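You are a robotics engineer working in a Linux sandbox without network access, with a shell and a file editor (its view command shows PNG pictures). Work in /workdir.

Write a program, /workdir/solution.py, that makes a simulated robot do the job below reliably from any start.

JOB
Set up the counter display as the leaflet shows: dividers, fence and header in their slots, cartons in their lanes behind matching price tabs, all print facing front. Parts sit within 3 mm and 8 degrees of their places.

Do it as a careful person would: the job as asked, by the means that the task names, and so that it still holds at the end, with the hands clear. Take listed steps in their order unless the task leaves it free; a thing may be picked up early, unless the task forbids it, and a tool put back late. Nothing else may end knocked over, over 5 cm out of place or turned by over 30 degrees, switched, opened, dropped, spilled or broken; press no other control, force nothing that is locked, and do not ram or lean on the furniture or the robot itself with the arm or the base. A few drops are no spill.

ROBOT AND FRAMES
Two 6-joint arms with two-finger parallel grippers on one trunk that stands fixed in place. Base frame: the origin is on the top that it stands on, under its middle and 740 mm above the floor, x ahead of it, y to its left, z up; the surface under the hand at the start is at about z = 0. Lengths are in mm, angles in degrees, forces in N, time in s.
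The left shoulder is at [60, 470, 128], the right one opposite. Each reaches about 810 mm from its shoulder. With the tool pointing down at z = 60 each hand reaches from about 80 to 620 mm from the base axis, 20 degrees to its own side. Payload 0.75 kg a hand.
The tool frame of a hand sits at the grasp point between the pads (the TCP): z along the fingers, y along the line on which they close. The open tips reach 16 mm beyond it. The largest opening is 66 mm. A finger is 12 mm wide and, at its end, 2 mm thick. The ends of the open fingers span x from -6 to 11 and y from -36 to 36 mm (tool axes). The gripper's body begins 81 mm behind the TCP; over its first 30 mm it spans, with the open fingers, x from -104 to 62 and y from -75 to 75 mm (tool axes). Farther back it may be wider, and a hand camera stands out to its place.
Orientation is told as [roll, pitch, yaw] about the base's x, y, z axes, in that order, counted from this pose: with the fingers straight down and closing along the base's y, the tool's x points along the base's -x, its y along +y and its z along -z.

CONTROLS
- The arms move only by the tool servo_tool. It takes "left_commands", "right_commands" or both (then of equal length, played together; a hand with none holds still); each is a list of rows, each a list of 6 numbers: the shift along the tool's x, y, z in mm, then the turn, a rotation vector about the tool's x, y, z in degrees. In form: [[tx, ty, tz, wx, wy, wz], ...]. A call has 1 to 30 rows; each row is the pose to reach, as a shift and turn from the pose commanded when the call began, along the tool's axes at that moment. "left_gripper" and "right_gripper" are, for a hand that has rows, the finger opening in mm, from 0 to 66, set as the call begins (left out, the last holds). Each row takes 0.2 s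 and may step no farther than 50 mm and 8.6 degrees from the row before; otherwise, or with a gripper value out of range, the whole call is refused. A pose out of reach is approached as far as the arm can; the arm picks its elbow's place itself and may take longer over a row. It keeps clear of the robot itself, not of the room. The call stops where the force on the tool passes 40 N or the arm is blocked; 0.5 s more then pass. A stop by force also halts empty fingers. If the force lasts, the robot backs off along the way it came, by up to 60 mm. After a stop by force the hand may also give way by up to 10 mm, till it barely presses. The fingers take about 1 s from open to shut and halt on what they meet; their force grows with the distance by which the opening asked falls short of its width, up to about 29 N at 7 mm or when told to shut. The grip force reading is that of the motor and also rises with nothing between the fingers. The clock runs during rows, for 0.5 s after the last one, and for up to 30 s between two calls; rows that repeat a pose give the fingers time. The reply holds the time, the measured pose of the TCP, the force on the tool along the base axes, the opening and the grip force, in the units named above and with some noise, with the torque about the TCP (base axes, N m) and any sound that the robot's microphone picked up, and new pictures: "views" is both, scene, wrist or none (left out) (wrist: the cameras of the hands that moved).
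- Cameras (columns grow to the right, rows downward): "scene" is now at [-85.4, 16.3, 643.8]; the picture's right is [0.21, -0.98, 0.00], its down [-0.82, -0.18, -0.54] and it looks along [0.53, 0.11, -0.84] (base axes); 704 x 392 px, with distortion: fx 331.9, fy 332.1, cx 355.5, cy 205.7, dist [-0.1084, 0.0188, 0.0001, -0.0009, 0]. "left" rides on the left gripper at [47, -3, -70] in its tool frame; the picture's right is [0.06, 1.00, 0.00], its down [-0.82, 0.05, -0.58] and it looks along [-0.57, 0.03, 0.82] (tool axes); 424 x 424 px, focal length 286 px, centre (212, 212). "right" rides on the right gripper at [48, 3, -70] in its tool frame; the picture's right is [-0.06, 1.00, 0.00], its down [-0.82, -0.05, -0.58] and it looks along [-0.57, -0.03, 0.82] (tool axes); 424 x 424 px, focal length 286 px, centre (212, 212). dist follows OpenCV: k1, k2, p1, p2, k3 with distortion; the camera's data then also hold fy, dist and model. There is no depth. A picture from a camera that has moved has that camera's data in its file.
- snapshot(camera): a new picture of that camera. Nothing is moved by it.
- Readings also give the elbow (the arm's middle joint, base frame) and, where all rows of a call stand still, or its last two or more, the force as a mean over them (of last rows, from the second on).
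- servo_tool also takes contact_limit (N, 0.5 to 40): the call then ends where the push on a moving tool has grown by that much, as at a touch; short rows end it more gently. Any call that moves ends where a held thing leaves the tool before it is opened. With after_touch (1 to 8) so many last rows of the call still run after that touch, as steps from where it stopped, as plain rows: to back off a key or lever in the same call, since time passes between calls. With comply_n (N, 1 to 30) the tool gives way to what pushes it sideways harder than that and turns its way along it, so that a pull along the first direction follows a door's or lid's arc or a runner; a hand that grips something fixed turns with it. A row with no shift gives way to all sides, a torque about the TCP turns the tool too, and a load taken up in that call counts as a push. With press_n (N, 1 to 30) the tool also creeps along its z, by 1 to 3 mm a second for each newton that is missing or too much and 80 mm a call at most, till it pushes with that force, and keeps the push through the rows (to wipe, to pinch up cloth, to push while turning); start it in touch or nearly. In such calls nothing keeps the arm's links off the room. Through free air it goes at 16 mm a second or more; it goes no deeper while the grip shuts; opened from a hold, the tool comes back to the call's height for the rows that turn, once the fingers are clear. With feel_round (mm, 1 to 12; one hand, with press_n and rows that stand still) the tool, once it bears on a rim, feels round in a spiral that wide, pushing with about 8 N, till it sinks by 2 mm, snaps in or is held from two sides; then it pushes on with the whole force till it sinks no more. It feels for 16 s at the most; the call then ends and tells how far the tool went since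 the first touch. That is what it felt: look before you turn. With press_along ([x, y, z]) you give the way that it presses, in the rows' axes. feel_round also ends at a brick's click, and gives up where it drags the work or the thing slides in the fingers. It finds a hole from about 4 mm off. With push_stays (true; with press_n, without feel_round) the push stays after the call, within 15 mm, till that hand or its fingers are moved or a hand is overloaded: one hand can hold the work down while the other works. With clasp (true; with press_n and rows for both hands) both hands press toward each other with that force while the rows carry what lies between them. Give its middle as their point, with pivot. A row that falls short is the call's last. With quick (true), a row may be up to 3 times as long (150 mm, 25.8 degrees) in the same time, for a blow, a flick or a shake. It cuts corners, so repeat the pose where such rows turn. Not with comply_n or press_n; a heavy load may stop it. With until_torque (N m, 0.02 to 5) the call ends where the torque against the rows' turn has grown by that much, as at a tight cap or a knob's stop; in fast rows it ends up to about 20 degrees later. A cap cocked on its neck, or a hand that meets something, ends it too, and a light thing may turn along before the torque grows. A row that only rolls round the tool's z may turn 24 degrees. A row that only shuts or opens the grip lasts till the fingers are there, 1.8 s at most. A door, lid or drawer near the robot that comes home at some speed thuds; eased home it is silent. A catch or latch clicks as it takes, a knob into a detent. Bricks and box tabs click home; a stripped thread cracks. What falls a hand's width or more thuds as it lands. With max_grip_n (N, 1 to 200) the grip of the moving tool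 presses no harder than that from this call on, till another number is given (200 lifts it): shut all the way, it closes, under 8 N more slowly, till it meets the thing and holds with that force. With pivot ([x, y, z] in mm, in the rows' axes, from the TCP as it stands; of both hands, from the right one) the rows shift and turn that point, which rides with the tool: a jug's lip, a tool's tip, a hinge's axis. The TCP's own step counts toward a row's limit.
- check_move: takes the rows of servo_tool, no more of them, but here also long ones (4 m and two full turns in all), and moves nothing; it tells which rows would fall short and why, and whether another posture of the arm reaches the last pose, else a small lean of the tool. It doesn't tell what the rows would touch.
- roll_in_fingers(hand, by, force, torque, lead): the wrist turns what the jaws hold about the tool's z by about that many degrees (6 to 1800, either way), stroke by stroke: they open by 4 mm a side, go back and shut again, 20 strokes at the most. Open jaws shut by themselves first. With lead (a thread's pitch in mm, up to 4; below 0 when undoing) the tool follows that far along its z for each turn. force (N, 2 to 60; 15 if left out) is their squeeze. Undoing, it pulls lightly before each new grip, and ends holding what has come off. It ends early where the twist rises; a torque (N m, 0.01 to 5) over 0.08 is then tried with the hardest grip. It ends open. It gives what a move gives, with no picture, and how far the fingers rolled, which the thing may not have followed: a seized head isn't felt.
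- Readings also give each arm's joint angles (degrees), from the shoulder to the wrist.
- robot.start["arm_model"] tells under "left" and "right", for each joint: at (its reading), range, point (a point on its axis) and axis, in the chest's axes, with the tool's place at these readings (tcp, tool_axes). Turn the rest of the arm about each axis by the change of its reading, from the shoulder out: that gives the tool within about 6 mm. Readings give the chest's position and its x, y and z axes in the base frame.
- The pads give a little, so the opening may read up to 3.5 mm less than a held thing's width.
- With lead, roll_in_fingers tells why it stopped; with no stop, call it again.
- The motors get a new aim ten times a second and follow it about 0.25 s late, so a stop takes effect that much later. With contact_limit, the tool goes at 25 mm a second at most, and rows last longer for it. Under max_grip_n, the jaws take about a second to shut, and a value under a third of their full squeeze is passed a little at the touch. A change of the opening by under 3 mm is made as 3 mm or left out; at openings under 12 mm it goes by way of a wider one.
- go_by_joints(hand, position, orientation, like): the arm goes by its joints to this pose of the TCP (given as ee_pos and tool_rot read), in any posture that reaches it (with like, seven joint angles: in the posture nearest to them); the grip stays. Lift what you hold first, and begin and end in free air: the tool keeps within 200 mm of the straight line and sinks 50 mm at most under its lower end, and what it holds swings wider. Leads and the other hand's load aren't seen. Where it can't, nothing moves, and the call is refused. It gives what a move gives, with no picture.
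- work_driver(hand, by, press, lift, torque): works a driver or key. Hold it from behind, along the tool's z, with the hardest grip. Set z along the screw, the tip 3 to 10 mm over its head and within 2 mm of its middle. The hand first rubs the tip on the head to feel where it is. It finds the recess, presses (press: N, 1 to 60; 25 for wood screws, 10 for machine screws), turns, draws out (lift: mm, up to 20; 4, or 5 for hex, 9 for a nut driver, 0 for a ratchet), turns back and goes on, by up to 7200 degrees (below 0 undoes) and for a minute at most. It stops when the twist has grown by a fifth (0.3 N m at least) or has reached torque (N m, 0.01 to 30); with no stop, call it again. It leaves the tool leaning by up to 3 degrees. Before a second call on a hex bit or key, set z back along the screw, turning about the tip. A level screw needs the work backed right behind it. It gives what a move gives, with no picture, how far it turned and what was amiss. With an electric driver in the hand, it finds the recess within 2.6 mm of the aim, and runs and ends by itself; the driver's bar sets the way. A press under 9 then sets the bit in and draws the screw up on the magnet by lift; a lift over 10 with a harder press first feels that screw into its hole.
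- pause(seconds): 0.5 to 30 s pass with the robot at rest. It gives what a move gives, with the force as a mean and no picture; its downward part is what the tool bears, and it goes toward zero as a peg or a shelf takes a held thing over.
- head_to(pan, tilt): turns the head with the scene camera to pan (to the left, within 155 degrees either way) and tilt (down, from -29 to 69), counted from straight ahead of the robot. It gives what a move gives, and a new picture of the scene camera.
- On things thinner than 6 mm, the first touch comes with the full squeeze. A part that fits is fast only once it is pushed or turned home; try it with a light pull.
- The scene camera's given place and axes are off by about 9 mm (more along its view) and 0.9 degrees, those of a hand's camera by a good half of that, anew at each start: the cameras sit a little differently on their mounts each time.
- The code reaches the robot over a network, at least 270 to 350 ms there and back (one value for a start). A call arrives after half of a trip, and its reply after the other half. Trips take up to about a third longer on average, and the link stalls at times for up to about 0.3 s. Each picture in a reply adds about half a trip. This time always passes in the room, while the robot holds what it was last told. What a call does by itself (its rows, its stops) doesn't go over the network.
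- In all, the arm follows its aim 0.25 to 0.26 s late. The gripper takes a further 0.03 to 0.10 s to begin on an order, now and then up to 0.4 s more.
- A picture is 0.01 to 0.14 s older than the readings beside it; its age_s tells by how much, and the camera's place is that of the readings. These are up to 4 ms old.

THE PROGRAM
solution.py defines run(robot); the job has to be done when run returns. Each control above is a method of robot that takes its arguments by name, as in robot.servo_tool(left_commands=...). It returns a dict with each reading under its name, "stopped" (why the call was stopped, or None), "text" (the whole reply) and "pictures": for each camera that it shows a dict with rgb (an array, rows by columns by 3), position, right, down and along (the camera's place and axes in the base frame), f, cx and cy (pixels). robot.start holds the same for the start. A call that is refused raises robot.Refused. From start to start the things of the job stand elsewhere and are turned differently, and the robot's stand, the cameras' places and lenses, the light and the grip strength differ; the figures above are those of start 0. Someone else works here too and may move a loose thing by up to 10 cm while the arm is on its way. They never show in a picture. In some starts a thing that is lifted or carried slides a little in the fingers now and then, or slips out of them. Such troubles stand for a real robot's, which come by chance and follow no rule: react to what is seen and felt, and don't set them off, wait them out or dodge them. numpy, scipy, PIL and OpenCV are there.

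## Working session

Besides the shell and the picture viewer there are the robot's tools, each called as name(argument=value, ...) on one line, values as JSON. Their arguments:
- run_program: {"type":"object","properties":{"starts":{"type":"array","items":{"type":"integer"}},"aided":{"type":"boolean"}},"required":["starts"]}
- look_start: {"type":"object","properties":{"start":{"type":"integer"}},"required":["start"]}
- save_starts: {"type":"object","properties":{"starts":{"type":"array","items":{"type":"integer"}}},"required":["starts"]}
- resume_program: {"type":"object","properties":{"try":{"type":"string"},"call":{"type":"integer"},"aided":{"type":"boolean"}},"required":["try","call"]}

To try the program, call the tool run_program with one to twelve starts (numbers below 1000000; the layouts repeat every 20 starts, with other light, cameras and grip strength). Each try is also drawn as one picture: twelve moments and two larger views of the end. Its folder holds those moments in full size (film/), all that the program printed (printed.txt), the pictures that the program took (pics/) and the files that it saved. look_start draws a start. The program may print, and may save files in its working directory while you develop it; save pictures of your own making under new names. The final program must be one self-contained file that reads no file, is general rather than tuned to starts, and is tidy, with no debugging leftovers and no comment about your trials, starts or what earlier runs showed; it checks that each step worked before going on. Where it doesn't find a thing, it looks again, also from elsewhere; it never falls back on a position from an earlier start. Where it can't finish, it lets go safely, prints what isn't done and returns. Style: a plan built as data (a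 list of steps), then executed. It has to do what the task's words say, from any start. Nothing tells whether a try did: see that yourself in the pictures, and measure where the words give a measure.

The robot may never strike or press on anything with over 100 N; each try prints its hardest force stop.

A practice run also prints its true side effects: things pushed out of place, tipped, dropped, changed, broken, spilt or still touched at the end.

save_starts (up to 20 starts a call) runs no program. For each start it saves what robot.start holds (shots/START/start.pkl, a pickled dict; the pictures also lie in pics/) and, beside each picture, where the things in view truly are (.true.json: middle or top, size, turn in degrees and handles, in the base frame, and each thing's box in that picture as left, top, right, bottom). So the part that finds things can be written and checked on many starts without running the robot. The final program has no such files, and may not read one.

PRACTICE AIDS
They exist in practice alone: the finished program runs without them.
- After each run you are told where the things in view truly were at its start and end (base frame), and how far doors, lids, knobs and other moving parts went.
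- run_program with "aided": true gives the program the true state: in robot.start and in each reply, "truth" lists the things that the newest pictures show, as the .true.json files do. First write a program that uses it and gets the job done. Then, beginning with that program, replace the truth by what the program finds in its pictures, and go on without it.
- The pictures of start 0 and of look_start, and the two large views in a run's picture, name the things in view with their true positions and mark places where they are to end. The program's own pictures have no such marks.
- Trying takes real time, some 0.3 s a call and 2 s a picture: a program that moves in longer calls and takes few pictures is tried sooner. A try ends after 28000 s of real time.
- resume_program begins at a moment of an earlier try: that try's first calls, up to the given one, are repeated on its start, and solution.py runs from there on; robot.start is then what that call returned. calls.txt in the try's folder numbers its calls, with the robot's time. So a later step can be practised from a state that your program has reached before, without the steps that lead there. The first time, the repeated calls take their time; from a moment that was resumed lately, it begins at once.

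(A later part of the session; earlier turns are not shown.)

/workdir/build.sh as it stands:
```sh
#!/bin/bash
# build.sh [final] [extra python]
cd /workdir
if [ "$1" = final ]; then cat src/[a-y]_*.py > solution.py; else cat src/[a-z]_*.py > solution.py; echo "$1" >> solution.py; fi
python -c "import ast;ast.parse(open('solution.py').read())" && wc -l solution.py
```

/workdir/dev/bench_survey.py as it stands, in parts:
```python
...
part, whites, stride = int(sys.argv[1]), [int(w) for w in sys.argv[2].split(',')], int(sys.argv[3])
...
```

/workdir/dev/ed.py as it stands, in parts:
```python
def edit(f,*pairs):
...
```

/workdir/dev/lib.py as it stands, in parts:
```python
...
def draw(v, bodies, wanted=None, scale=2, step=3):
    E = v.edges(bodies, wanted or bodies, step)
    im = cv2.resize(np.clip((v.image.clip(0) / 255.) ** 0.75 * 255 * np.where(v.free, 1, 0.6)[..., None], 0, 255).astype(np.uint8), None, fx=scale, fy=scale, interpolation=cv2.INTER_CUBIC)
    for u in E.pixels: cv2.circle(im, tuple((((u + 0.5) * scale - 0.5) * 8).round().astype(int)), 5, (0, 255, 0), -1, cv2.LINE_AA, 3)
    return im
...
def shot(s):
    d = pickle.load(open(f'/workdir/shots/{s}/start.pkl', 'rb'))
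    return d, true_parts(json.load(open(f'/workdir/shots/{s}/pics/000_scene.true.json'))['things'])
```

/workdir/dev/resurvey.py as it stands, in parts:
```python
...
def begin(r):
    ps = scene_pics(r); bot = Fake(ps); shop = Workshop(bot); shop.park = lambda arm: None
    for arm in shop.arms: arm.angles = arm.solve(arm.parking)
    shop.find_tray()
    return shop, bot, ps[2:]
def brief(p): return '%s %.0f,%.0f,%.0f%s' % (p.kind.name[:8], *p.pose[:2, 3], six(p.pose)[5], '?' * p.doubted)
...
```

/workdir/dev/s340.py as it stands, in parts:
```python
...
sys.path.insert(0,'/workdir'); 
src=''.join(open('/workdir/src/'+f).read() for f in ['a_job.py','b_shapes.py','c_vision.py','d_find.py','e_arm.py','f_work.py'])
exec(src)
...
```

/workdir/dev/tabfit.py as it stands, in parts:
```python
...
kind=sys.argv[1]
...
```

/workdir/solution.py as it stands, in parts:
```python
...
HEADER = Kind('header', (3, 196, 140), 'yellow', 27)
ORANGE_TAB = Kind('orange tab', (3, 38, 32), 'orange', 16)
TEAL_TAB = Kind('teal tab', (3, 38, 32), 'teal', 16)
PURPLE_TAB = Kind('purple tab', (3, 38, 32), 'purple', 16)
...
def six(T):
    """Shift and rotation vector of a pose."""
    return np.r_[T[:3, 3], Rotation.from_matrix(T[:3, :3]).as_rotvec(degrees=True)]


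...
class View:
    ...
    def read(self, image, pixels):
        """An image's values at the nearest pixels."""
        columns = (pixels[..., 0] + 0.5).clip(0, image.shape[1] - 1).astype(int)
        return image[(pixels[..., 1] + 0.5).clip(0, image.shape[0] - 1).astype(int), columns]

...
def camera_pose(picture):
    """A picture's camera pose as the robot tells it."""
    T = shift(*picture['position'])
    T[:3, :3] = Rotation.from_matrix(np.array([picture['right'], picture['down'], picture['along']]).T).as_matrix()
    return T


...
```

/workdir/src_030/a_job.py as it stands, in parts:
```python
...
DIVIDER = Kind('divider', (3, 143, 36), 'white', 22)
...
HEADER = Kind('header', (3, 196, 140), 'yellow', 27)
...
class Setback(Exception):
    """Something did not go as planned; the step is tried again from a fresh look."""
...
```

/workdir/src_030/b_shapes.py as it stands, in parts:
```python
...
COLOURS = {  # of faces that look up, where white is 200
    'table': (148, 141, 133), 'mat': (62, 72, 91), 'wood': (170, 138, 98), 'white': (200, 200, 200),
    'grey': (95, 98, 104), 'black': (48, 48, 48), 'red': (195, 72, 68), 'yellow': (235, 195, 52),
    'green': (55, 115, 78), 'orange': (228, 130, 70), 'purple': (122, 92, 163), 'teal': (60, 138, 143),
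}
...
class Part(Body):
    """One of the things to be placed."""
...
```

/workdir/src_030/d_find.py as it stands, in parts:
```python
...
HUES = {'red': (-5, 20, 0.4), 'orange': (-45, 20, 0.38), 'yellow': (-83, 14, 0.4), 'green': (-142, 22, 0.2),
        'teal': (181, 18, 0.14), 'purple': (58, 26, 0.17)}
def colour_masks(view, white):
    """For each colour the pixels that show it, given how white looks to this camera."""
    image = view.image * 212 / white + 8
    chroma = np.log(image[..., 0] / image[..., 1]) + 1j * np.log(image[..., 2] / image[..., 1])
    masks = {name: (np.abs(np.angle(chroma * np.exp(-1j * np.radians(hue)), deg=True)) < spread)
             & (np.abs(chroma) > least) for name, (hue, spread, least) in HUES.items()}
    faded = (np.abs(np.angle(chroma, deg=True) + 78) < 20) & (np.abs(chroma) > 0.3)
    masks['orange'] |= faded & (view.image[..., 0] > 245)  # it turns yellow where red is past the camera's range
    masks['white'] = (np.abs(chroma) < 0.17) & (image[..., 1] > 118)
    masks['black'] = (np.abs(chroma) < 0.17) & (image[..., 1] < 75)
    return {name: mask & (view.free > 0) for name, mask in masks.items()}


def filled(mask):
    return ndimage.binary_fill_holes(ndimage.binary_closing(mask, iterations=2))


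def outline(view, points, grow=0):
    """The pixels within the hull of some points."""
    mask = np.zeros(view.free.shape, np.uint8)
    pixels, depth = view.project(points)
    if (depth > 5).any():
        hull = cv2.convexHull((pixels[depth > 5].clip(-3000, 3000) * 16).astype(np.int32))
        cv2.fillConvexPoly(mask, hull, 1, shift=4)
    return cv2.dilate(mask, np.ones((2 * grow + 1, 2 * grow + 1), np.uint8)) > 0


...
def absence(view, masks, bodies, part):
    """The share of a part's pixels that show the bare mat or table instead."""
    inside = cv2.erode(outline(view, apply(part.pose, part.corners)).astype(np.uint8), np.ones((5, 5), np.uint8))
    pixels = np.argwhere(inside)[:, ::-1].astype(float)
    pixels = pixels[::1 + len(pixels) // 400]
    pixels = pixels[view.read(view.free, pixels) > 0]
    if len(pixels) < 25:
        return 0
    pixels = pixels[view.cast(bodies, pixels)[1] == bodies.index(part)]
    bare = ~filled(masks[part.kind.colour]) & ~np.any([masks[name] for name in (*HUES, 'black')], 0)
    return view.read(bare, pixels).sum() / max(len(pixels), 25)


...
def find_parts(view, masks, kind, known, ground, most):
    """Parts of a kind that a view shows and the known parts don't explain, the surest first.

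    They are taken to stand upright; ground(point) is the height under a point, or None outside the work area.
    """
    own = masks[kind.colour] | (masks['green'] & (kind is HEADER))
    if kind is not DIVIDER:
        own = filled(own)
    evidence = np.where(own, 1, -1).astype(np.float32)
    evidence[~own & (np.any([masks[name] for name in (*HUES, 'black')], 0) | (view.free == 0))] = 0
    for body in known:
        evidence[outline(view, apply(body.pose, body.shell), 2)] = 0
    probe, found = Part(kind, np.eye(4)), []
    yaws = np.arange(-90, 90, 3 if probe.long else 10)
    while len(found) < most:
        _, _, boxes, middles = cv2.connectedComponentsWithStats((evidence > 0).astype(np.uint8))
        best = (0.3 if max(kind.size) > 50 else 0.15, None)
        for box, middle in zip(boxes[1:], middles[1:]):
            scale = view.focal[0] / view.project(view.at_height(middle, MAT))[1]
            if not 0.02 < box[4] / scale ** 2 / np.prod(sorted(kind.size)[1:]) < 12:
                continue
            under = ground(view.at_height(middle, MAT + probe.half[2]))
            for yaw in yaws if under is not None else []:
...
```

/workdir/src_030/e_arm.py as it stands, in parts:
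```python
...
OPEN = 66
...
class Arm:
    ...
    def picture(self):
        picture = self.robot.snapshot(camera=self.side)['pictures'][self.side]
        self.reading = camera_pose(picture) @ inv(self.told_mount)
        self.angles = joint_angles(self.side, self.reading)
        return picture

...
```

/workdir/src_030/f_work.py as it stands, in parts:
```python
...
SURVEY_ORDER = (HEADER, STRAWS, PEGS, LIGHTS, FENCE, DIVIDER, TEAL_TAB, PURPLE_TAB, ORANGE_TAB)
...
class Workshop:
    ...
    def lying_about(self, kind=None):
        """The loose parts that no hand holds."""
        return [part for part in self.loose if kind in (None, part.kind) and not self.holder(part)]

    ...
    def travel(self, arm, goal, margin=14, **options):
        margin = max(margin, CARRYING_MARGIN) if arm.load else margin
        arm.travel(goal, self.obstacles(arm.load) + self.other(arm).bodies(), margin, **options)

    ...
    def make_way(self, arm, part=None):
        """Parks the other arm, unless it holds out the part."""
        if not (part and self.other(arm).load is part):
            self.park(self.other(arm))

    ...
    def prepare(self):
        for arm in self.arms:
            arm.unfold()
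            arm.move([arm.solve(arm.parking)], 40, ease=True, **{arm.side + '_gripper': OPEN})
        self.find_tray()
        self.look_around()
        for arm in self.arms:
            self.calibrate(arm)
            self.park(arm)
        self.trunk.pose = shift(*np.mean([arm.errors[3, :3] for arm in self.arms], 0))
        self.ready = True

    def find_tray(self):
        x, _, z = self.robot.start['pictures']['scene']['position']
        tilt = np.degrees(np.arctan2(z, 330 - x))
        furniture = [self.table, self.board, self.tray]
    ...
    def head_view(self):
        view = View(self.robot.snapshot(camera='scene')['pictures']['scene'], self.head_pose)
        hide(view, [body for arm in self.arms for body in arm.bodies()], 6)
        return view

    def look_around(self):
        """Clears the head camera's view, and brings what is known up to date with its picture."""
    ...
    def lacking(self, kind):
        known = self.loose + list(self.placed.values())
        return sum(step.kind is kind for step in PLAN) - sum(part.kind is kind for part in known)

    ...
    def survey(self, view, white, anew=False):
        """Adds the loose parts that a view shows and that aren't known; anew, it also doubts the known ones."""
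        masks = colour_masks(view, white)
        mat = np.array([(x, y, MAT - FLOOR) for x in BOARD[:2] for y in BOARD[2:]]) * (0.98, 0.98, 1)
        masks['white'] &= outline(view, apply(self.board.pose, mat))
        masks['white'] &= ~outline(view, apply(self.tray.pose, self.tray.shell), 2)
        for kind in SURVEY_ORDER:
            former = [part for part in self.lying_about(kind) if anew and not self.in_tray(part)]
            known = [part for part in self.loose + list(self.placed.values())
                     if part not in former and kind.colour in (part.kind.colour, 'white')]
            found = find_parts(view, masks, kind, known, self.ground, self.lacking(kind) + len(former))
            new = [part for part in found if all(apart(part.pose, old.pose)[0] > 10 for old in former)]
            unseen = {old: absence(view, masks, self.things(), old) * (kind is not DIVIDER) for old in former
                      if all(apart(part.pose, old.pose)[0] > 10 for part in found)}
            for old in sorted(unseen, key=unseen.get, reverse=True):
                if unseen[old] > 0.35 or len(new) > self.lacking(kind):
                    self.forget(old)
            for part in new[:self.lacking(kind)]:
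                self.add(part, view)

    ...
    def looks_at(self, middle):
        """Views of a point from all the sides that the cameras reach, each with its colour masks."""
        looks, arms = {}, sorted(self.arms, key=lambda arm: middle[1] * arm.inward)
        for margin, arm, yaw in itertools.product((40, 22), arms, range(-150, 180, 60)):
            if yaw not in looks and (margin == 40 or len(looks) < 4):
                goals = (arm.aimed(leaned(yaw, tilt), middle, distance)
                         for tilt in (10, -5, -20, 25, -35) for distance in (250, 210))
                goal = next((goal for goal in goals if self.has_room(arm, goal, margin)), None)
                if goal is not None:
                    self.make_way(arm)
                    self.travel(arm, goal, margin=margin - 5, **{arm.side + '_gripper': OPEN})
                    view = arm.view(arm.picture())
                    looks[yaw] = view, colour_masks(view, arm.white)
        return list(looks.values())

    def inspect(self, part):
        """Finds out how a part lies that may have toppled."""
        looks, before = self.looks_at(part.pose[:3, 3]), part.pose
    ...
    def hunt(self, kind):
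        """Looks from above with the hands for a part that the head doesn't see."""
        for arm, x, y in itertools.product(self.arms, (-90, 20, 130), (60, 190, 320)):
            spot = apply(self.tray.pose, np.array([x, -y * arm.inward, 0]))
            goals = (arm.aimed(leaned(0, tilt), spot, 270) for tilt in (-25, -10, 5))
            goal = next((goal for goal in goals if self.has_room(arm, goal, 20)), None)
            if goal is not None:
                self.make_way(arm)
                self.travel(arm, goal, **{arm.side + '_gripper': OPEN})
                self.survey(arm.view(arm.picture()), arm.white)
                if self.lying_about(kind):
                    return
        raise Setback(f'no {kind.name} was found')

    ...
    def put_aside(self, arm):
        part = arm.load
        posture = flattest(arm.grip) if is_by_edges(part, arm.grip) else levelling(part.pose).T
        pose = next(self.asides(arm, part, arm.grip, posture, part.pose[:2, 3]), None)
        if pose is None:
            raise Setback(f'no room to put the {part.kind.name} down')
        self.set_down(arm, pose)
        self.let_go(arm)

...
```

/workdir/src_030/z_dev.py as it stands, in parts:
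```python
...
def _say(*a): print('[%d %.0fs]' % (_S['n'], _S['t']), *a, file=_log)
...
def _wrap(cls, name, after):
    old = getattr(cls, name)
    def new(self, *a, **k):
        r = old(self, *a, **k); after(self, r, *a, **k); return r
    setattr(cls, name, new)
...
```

```bash
cd /workdir/dev && python - <<'EOF'
from ed import edit
edit('d_find.py',
("""    masks['white'] = (np.abs(chroma) < 0.17) & (image[..., 1] > 118)
""","""    masks['light'] = image[..., 1] > 118
    masks['white'] = (np.abs(chroma) < 0.17) & masks['light']
"""),
("""def outline(view, points, grow=0):""","""def with_print(mask, masks):
    \"\"\"A colour's pixels and the light print among them, which glare may spread right across a face.\"\"\"
    return filled(mask | masks['light'] & ndimage.binary_closing(mask, iterations=8))


def outline(view, points, grow=0):"""),
("    bare = ~filled(masks[part.kind.colour]) &", "    bare = ~with_print(masks[part.kind.colour], masks) &"),
("        own = filled(own)\n", "        own = with_print(own, masks)\n"))
EOF
(OMP_NUM_THREADS=1 timeout 570 python bench_survey.py 0 0,300,350 3 > b0.txt 2>&1 & OMP_NUM_THREADS=1 timeout 570 python bench_survey.py 1 0,300,350 3 > b1.txt 2>&1; wait); cut -c1-150 b0.txt b1.txt
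```

```text
31.542 0 17 ['teal tab 310']
22.392 0 17 ['teal tab 305']
22.392 300 17 ['peg carton 82', 'teal tab 301']
22.392 350 17 ['peg carton 82', 'teal tab 293']
28.478 350 17 ['peg carton 76']
21.352 300 17 ['peg carton 83']
21.352 350 17 ['peg carton 82']
25.417 300 17 ['orange tab 808']
29.503 350 17 ['peg carton 94']
28.471 300 17 ['peg carton 98']
28.471 350 17 ['peg carton 186', 'peg carton 86']
25.410 0 17 ['teal tab 301']
25.410 350 17 ['teal tab 294']
18.203 350 17 ['peg carton 94']
20.271 350 17 ['peg carton 97']
bad {0: 3, 300: 4, 350: 8} of {0: 22, 300: 21, 350: 21}
27.349 300 17 ['orange tab 697']
18.211 0 17 ['teal tab 303']
18.211 300 17 ['teal tab 301']
18.211 350 17 ['peg carton 99', 'teal tab 369']
18.212 300 17 ['peg carton 83']
18.212 350 17 ['peg carton 83']
25.407 0 17 ['teal tab 309']
25.407 300 17 ['teal tab 308']
25.407 350 17 ['teal tab 308']
20.274 300 17 ['orange tab 699']
20.260 300 17 ['orange tab 700']
bad {300: 6, 0: 2, 350: 3} of {0: 21, 300: 21, 350: 21}
```

```bash
cd /workdir/dev && cat > see_survey.py <<'EOF'
from resurvey import *
import resurvey
expo = {'%d.%d' % tuple(r[:2]): r[2] for r in np.load('expo.npy')}
full = resurvey.scene_pics
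tiles = []
for a in sys.argv[1:]:
    name, w = a.split('@'); w = int(w); ps = full(name)[:3]
    resurvey.scene_pics = lambda r: ps
    if w:
        shop, bot, rest = resurvey.begin(name); w0 = shop.head_white[1]
        for p in ps: p['rgb'] = (p['rgb'] * (w / w0)).clip(0, 255).astype(np.uint8)
    shop, bot, rest = resurvey.begin(name); bot.now = rest[0]; shop.look_around()
    view = shop.head_view(); masks = colour_masks(view, shop.head_white)
    im = draw(view, shop.loose, scale=2, step=2)
    col = np.zeros(view.image.shape, np.uint8)
    for n in list(HUES)[::-1]: col[masks[n]] = COLOURS[n]
    col = cv2.resize(col, None, fx=2, fy=2, interpolation=cv2.INTER_NEAREST)
    tiles.append(np.hstack([im[130:520, 330:1130], col[130:520, 330:930]]))
    print(a, '; '.join(brief(q) for q in shop.loose if q.kind.colour in ('orange', 'teal')))
cv2.imwrite('/workdir/pics/f.png', np.vstack(tiles)[..., ::-1])
EOF
python see_survey.py 31.542@0 25.417@300 21.352@300
```

```text
31.542@0 straw ca 480,303,-2; straw ca 481,215,1; peg cart 320,127,3; peg cart 320,303,9; peg cart 320,215,0; teal tab 551,283,80; orange t 249,297,-10
25.417@300 straw ca 499,351,-2; straw ca 498,263,1; peg cart 339,175,2; peg cart 339,263,-2; peg cart 339,352,2; teal tab 269,262,0; orange t 589,-395,0
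21.352@300 straw ca 474,242,-3; straw ca 474,155,-0; peg cart 315,67,2; peg cart 310,169,-78; peg cart 529,-345,-10; teal tab 246,152,0; orange t 242,237,0
```

View /workdir/pics/f.png

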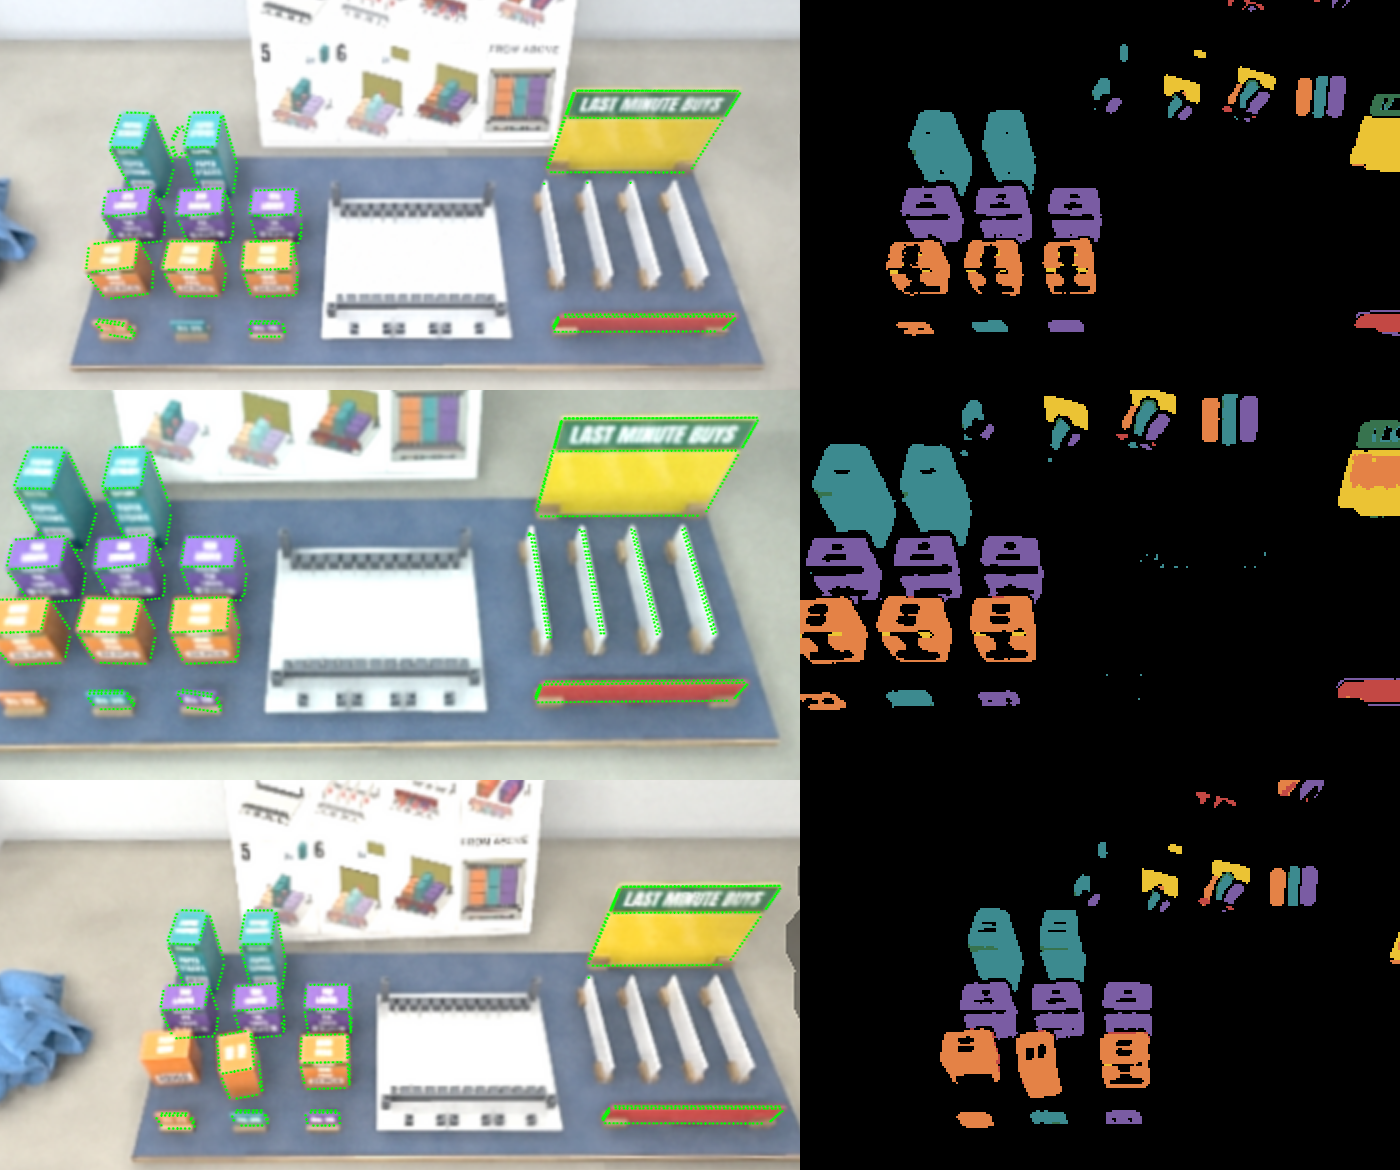

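```bash
cd /workdir/dev && python - <<'EOF'
from ed import edit
edit('d_find.py',
("""def with_print(mask, masks):
    \"\"\"A colour's pixels and the light print among them, which glare may spread right across a face.\"\"\"
    return filled(mask | masks['light'] & ndimage.binary_closing(mask, iterations=8))
""", """def with_print(masks, part):
    \"\"\"The pixels of a part's colour and the print among them, which glare may spread right across a carton.\"\"\"
    mask = masks[part.kind.colour] | masks['green'] & (part.kind is HEADER)
    return filled(mask if part.thin else mask | masks['light'] & ndimage.binary_closing(mask, iterations=8))


def may_pass_for(part, kind):
    \"\"\"Whether a part may show a kind's colour: it has white print, and in glare yellow and orange look alike.\"\"\"
    return kind.colour in (part.kind.colour, 'white') or (part.kind.colour, kind.colour) == ('yellow', 'orange')
"""),
("~with_print(masks[part.kind.colour], masks) &", "~with_print(masks, part) &"),
("""    own = masks[kind.colour] | (masks['green'] & (kind is HEADER))
    if kind is not DIVIDER:
        own = with_print(own, masks)
""", """    probe, found = Part(kind, np.eye(4)), []
    own = masks['white'] if kind is DIVIDER else with_print(masks, probe)
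"""),
("""    probe, found = Part(kind, np.eye(4)), []
    yaws""", """    yaws"""))
edit('f_work.py',
("if part not in former and kind.colour in (part.kind.colour, 'white')]", "if part not in former and may_pass_for(part, kind)]"))
EOF
(OMP_NUM_THREADS=1 timeout 570 python bench_survey.py 0 0,300,350 3 > b0.txt 2>&1 & OMP_NUM_THREADS=1 timeout 570 python bench_survey.py 1 0,300,350 3 > b1.txt 2>&1; wait); cut -c1-150 b0.txt b1.txt
```

```text
22.392 300 16 ['teal tab 1002']
22.392 350 16 ['teal tab 1002']
bad {300: 1, 350: 1} of {0: 22, 300: 21, 350: 21}
bad {} of {0: 21, 300: 21, 350: 21}
```

```bash
cd /workdir/dev && python - <<'EOF'
from ed import edit
edit('f_work.py',
("""        self.ready = True

""", """        self.ready = True
        for kind in filter(self.lacking, SURVEY_ORDER):
            self.hunt(kind)

"""),
("""        \"\"\"Looks from above with the hands for a part that the head doesn't see.\"\"\"
""", """        \"\"\"Looks from above with the hands for the parts of a kind that the head doesn't see.\"\"\"
"""),
("""            if goal is not None:
                self.make_way(arm)
                self.travel(arm, goal, **{arm.side + '_gripper': OPEN})
                self.survey(arm.view(arm.picture()), arm.white)
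                if self.lying_about(kind):
                    return
        raise Setback(f'no {kind.name} was found')
""", """            if goal is not None:
                self.make_way(arm)
                self.travel(arm, goal, **{arm.side + '_gripper': OPEN})
                self.survey(arm.view(arm.picture()), arm.white)
                if not self.lacking(kind):
                    return
        if not self.lying_about(kind):
            raise Setback(f'no {kind.name} was found')
"""),
("""            raise Setback(f'no room to put the {part.kind.name} down')
""", """            raise Setback(f'no room to put the {part.kind.name} down')
        self.make_way(arm)
"""))
EOF
cat push_tail.py | head -30; cat ../src/z_dev.py; cat tr
```

```text
def _push(shop, step):
    arm = shop.arms[0] if step.y > 0 or shop.tray.pose[1, 3] > -20 else shop.arms[1]
    face = step.x - step.kind.size[0] / 2
    at = lambda x, z: shop.tray.pose @ shift(x, step.y, z + 16) @ DOWN
    shop.make_way(arm)
    shop.travel(arm, at(face - 11, 115), **{arm.side + '_gripper': 0})
    shop.sight(arm)
    arm.settle(at(face - 11, 60), 0.8); arm.settle(at(face - 11, 48), 0.8)
    arm.glide(at(face + 2, 48), 1, free=False)
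    _say('PUSHED', step.kind.name, arm.force)
    arm.glide(at(face - 11, 48), 3, free=False); arm.glide(at(face - 11, 115), 8, free=False)
    arm.set_gap(OPEN)
def _run(robot):
    rng = np.random.default_rng(int(robot.start['pictures']['scene']['rgb'].sum()))
    shop = Workshop(robot)
    n, k = [(14, 12), (16, 12), (16, 9), (17, 9), (17, 12), (15, 12), (13, 12)][int(rng.integers(7))]
    print('push step', k, 'after', n)
    shop.work(PLAN[:n])
    try: _push(shop, PLAN[k])
    except Setback as e: print('push:', e); shop.recover(e)
    shop.work(PLAN); shop.finish(); print(len(shop.placed))


# ======== development tail ========
import pickle as _pk, time as _time, copy as _copy, os as _os, sys as _sys, traceback as _tb
np.set_printoptions(precision=2, suppress=True, linewidth=200)
_S = dict(n=0, t=0.0, shop=None, k=0, cpu=_time.process_time())
_log = open('trace.txt', 'w', buffering=1)
def _say(*a): print('[%d %.0fs]' % (_S['n'], _S['t']), *a, file=_log)
class _Proxy:
    def __init__(s, r): s._r = r; s.start = r.start; s.Refused = r.Refused
    def __getattr__(s, name):
        def f(**kw):
            r = getattr(s._r, name)(**kw); _S['n'] += 1; _S['t'] = r.get('time_s', _S['t'])
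            extra = {k: v for k, v in r.items() if not k.startswith(('left', 'right', 'chest', 'head', 'time', 'text', 'pictures', 'truth')) and v}
            extra.pop('stops so far', 0)
            if extra: _say('REPLY', extra)
            if 'time_s' in r: _S['last'] = r
            return r
        return f
def _light(b): return dict(low=b.low, high=b.high, colours=b.colours, pose=b.pose.copy(), kind=getattr(b, 'kind', None) and b.kind.name)
def _dump(tag, views, bodies, target, before, args):
    _S['k'] += 1; _os.makedirs('fits', exist_ok=True)
    _pk.dump(dict(tag=tag, n=_S['n'], views=[dict(pose=v.pose, focal=v.focal, centre=v.centre, free=np.packbits(v.free), png=cv2.imencode('.png', v.image.clip(0, 255).round().astype(np.uint8))[1]) for v in views],
                  bodies=[_light(b) for b in bodies], target=[bodies.index(b) for b in target], before=before, args=args), open('fits/%03d.pkl' % _S['k'], 'wb'))
    return _S['k']
_fb, _fc = fit_body, fit_camera
def fit_body(body, views, bodies, frame, sigma, ranges=None, rating=None):
    T = body.pose; f = _fb(body, views, bodies, frame, sigma, ranges, rating); who = _sys._getframe(1).f_code.co_name
    k = _dump(who, views, bodies, [body], T, (frame, sigma, ranges))
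    _say('  #%d body' % k, who, body.kind.name if isinstance(body, Part) else 'tray', '%.2f %d' % f[:2], 'moved', six(inv(frame) @ body.pose @ inv(T) @ frame), 'at', six(inv(_S['shop'].tray.pose) @ body.pose) if isinstance(body, Part) else six(body.pose)); return f
_fp = fit_print
def fit_print(body, view, frame, sigma, ranges):
    T = body.pose; f = _fp(body, view, frame, sigma, ranges); who = _sys._getframe(1).f_code.co_name
    k = _dump(who, [view], _S['shop'].things(), [body], T, (frame, sigma, ranges))
    _say('  #%d body' % k, who, body.kind.name, 'P%.2f' % f[0], 'moved', six(inv(frame) @ body.pose @ inv(T) @ frame), 'at', six(inv(_S['shop'].tray.pose) @ body.pose)); return f
def fit_camera(view, bodies, wanted, frame, sigma, ranges=None):
    T = view.pose; f = _fc(view, bodies, wanted, frame, sigma, ranges); who = _sys._getframe(1).f_code.co_name
    k = _dump(who, [view], bodies, wanted, T, (frame, sigma, ranges))
    _say('  #%d cam' % k, who, '%.2f %d' % f[:2], six(inv(frame) @ view.pose @ inv(T) @ frame)); return f
def _wrap(cls, name, after):
    old = getattr(cls, name)
    def new(self, *a, **k):
        r = old(self, *a, **k); after(self, r, *a, **k); return r
    setattr(cls, name, new)
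def _off(arm, goal): return np.r_[(arm.tool() - goal)[:3, 3], six(arm.tool() @ inv(goal))[3:]]
def _force(arm): return np.array(_S['last'][arm.side + '_ft_force'])
_wrap(Arm, 'settle', lambda s, r, goal, *a, **k: _say('  settle', s.side, _off(s, goal)))
_wrap(Arm, 'feel', lambda s, r, goal, *a, **k: _say('  feel', s.side, _off(s, goal), 'F', _force(s)))
_wrap(Arm, 'glide', lambda s, r, goal, *a, **k: k.get('free', True) or _say('  glide', s.side, _off(s, goal), 'F', _force(s)))
_wrap(Arm, 'set_gap', lambda s, r, *a, **k: _say('  gap', s.side, a, s.gap, _S['last'][s.side + '_grip_force']))
_wrap(Workshop, 'calibrate', lambda s, r, arm: _say('calibrated', arm.side, len(arm.sightings), arm.errors.round(2).tolist(), 'slack', arm.slack))
_wrap(Workshop, 'plan_leg', lambda s, r, part, step: _say('LEG', part.kind.name, r and (r.arm.side, 'final' if r.stop is step else s.pose_of(r.stop)[:3, 3], round(r.cost), 'yaw %.0f tilt %.0f' % (np.degrees(np.arctan2(-r.grip[0, 1], r.grip[1, 1])), np.degrees(np.arcsin(r.grip[2, 0])))), 'cpu %.0f' % (_time.process_time() - _S['cpu'])))
_wrap(Workshop, '__init__', lambda s, r, robot: _S.update(shop=s))
_si = Setback.__init__
def _plain(o, seen):
    if isinstance(o, (Body, Arm, Workshop)):
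        if id(o) not in seen:
            seen[id(o)] = d = {'_class': type(o).__name__}
            d.update({k: _plain(v, seen) for k, v in o.__dict__.items() if k not in ('robot', 'rims', 'shell', 'leg')})
        return seen[id(o)]
    if isinstance(o, Step): return ('Step', PLAN.index(o))
    if isinstance(o, Kind): return ('Kind', o.name)
    if isinstance(o, (list, tuple)): return (list if isinstance(o, list) else tuple)(_plain(x, seen) for x in o)
    if isinstance(o, dict): return {_plain(k, seen): _plain(v, seen) for k, v in o.items()}
    return o
def _save(name): _pk.dump(_plain(_S['shop'], {}), open(name, 'wb'))
def _setback(s, *a): _si(s, *a); _say('SETBACK', *a); _save('shop%d.pkl' % _S['n'])
_wrap(Workshop, 'forget', lambda s, r, part: _say('FORGET', part.kind.name, part.pose[:3, 3], _sys._getframe(2).f_code.co_name))
_wrap(Workshop, 'accept', lambda s, r, part, step: _say('PLACED', PLAN.index(step), part.kind.name, six(inv(s.pose_of(step)) @ part.pose)))
_ff, _nf = fit_fallen, name_faces
def fit_fallen(part, looks, others):
    looks = list(looks); T = part.pose; r = _ff(part, looks, others)
    k = _dump('fallen', [v for v, _ in looks], others + [part], [part], T, None)
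    _say('  #%d fallen' % k, part.kind.name, '%.2f' % r, len(looks), part.pose[:3, 3], part.pose[:3, :3].T.round(2).tolist()); return r
def name_faces(part, looks, bodies):
    _nf(part, looks, bodies); _say('  faces', part.pose[:3, :3].T.round(2).tolist())
_wrap(Workshop, 'righting_leg', lambda s, r, part: _say('RIGHT', part.kind.name, r.arm.side, round(r.cost), r.stop[:3, 3], r.stop[:3, 2], 'tool z', (part.pose @ r.grip)[:3, 2]))
_wrap(Workshop, 'inspect', lambda s, r, part: _say('INSPECTED', part.kind.name, part.pose[:3, 3], part.pose[:3, :3].T.round(2).tolist()))
_wrap(Workshop, 'lifting_leg', lambda s, r, part: _say('LIFT', r.part.kind.name, r.arm.side, round(r.cost), r.stop is None or r.stop[:3, 3], r.grip[:3, 3], r.grip[:3, 1], len(s.misses)))
_wrap(Workshop, 'hold_out', lambda s, r, arm: _say('HELD OUT', arm.side, arm.gap))
_wrap(Workshop, 'pick', lambda s, r, leg: _say('PICKED', leg.part.kind.name, leg.arm.side, leg.arm.gap, leg.stop is None))
_ps = print_side
def print_side(*a):
    r = _ps(*a); _say('  print side', r); return r
_wrap(Workshop, 'look_around', lambda s, r: _save('shop%d.pkl' % _S['n']))
Setback.__init__ = _setback
_run = run
def run(robot):
    t = _time.time()
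    try: _run(_Proxy(robot))
    finally:
        print('cpu %.0f real %.0f' % (_time.process_time() - _S['cpu'], _time.time() - t))
        _pk.dump(dict(tray=_S['shop'].tray.pose, arms=[(a.side, a.sightings, a.errors, a.mount) for a in _S['shop'].arms]), open('state.pkl', 'wb'))
#!/bin/bash
# tr RUN.START  -> compact trace
r=${1%.*}; s=${1#*.}
grep -v 'calibrat\|  gap ' /workdir/runs/$(printf %03d $r)_start$s/trace.txt | sed 's/  */ /g; s/\[ /[/g; s/ \]/]/g; s/\(\.[0-9]\)[0-9]\([] ]\)/\1\2/g' | cut -c1-${2:-150}
```

save_starts(starts=[560,561,562,563,564,565,566])

```text
shots/560: start.pkl, pics/000_scene.true.json, pics/000_right.true.json, pics/000_left.true.json
shots/561: start.pkl, pics/000_scene.true.json, pics/000_right.true.json, pics/000_left.true.json
shots/562: start.pkl, pics/000_scene.true.json, pics/000_right.true.json, pics/000_left.true.json
shots/563: start.pkl, pics/000_scene.true.json, pics/000_right.true.json, pics/000_left.true.json
shots/564: start.pkl, pics/000_scene.true.json, pics/000_right.true.json, pics/000_left.true.json
shots/565: start.pkl, pics/000_scene.true.json, pics/000_right.true.json, pics/000_left.true.json
shots/566: start.pkl, pics/000_scene.true.json, pics/000_right.true.json, pics/000_left.true.json
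```

```bash
cd /workdir/dev && python - <<'EOF'
import pickle
kinds = dict(zip(range(560,567), ['PEGS','TEAL_TAB','LIGHTS','STRAWS','DIVIDER','FENCE','ORANGE_TAB']))
table = ', '.join('(%r, %s)' % (tuple(float(v) for v in pickle.load(open(f'/workdir/shots/{s}/start.pkl','rb'))['pictures']['scene']['position']), k) for s, k in kinds.items())
open('blind_tail.py','w').write(f'''
_BLIND = [{table}]
_fps, _plain_run = find_parts, _run
def find_parts(view, masks, kind, *a):
    return [] if kind is _S.get('blind') and view.free.shape[1] > 500 else _fps(view, masks, kind, *a)
_wrap(Workshop, 'add', lambda s, r, part, view: _say('ADDED', part.kind.name, six(part.pose), view.free.shape[1]))
def _run(robot):
    _S['blind'] = next((k for p, k in _BLIND if norm(np.subtract(p, robot.start['pictures']['scene']['position'])) < 0.3), None)
    print('blind to', _S['blind'] and _S['blind'].name)
    _plain_run(robot)
''')
EOF
cd /workdir && ./build.sh "" && cat dev/blind_tail.py >> solution.py && python -c "import ast;ast.parse(open('solution.py').read())" && cd dev && timeout 500 python dry.py 0 2>&1 | tail -3 | cut -c1-150
```

```text
2153 solution.py
layout 0 | div r y90 t38 c21  | div r y90 t20 c6  | div r y-90 t-20 c6  | div r y-90 t-20 c8  | fen r y90 t-0 c11  | pur l y-90 t-0 c20  | tea l y-90 
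  placed 17
  arm-arm 19 rows 3960 cpu 15
```

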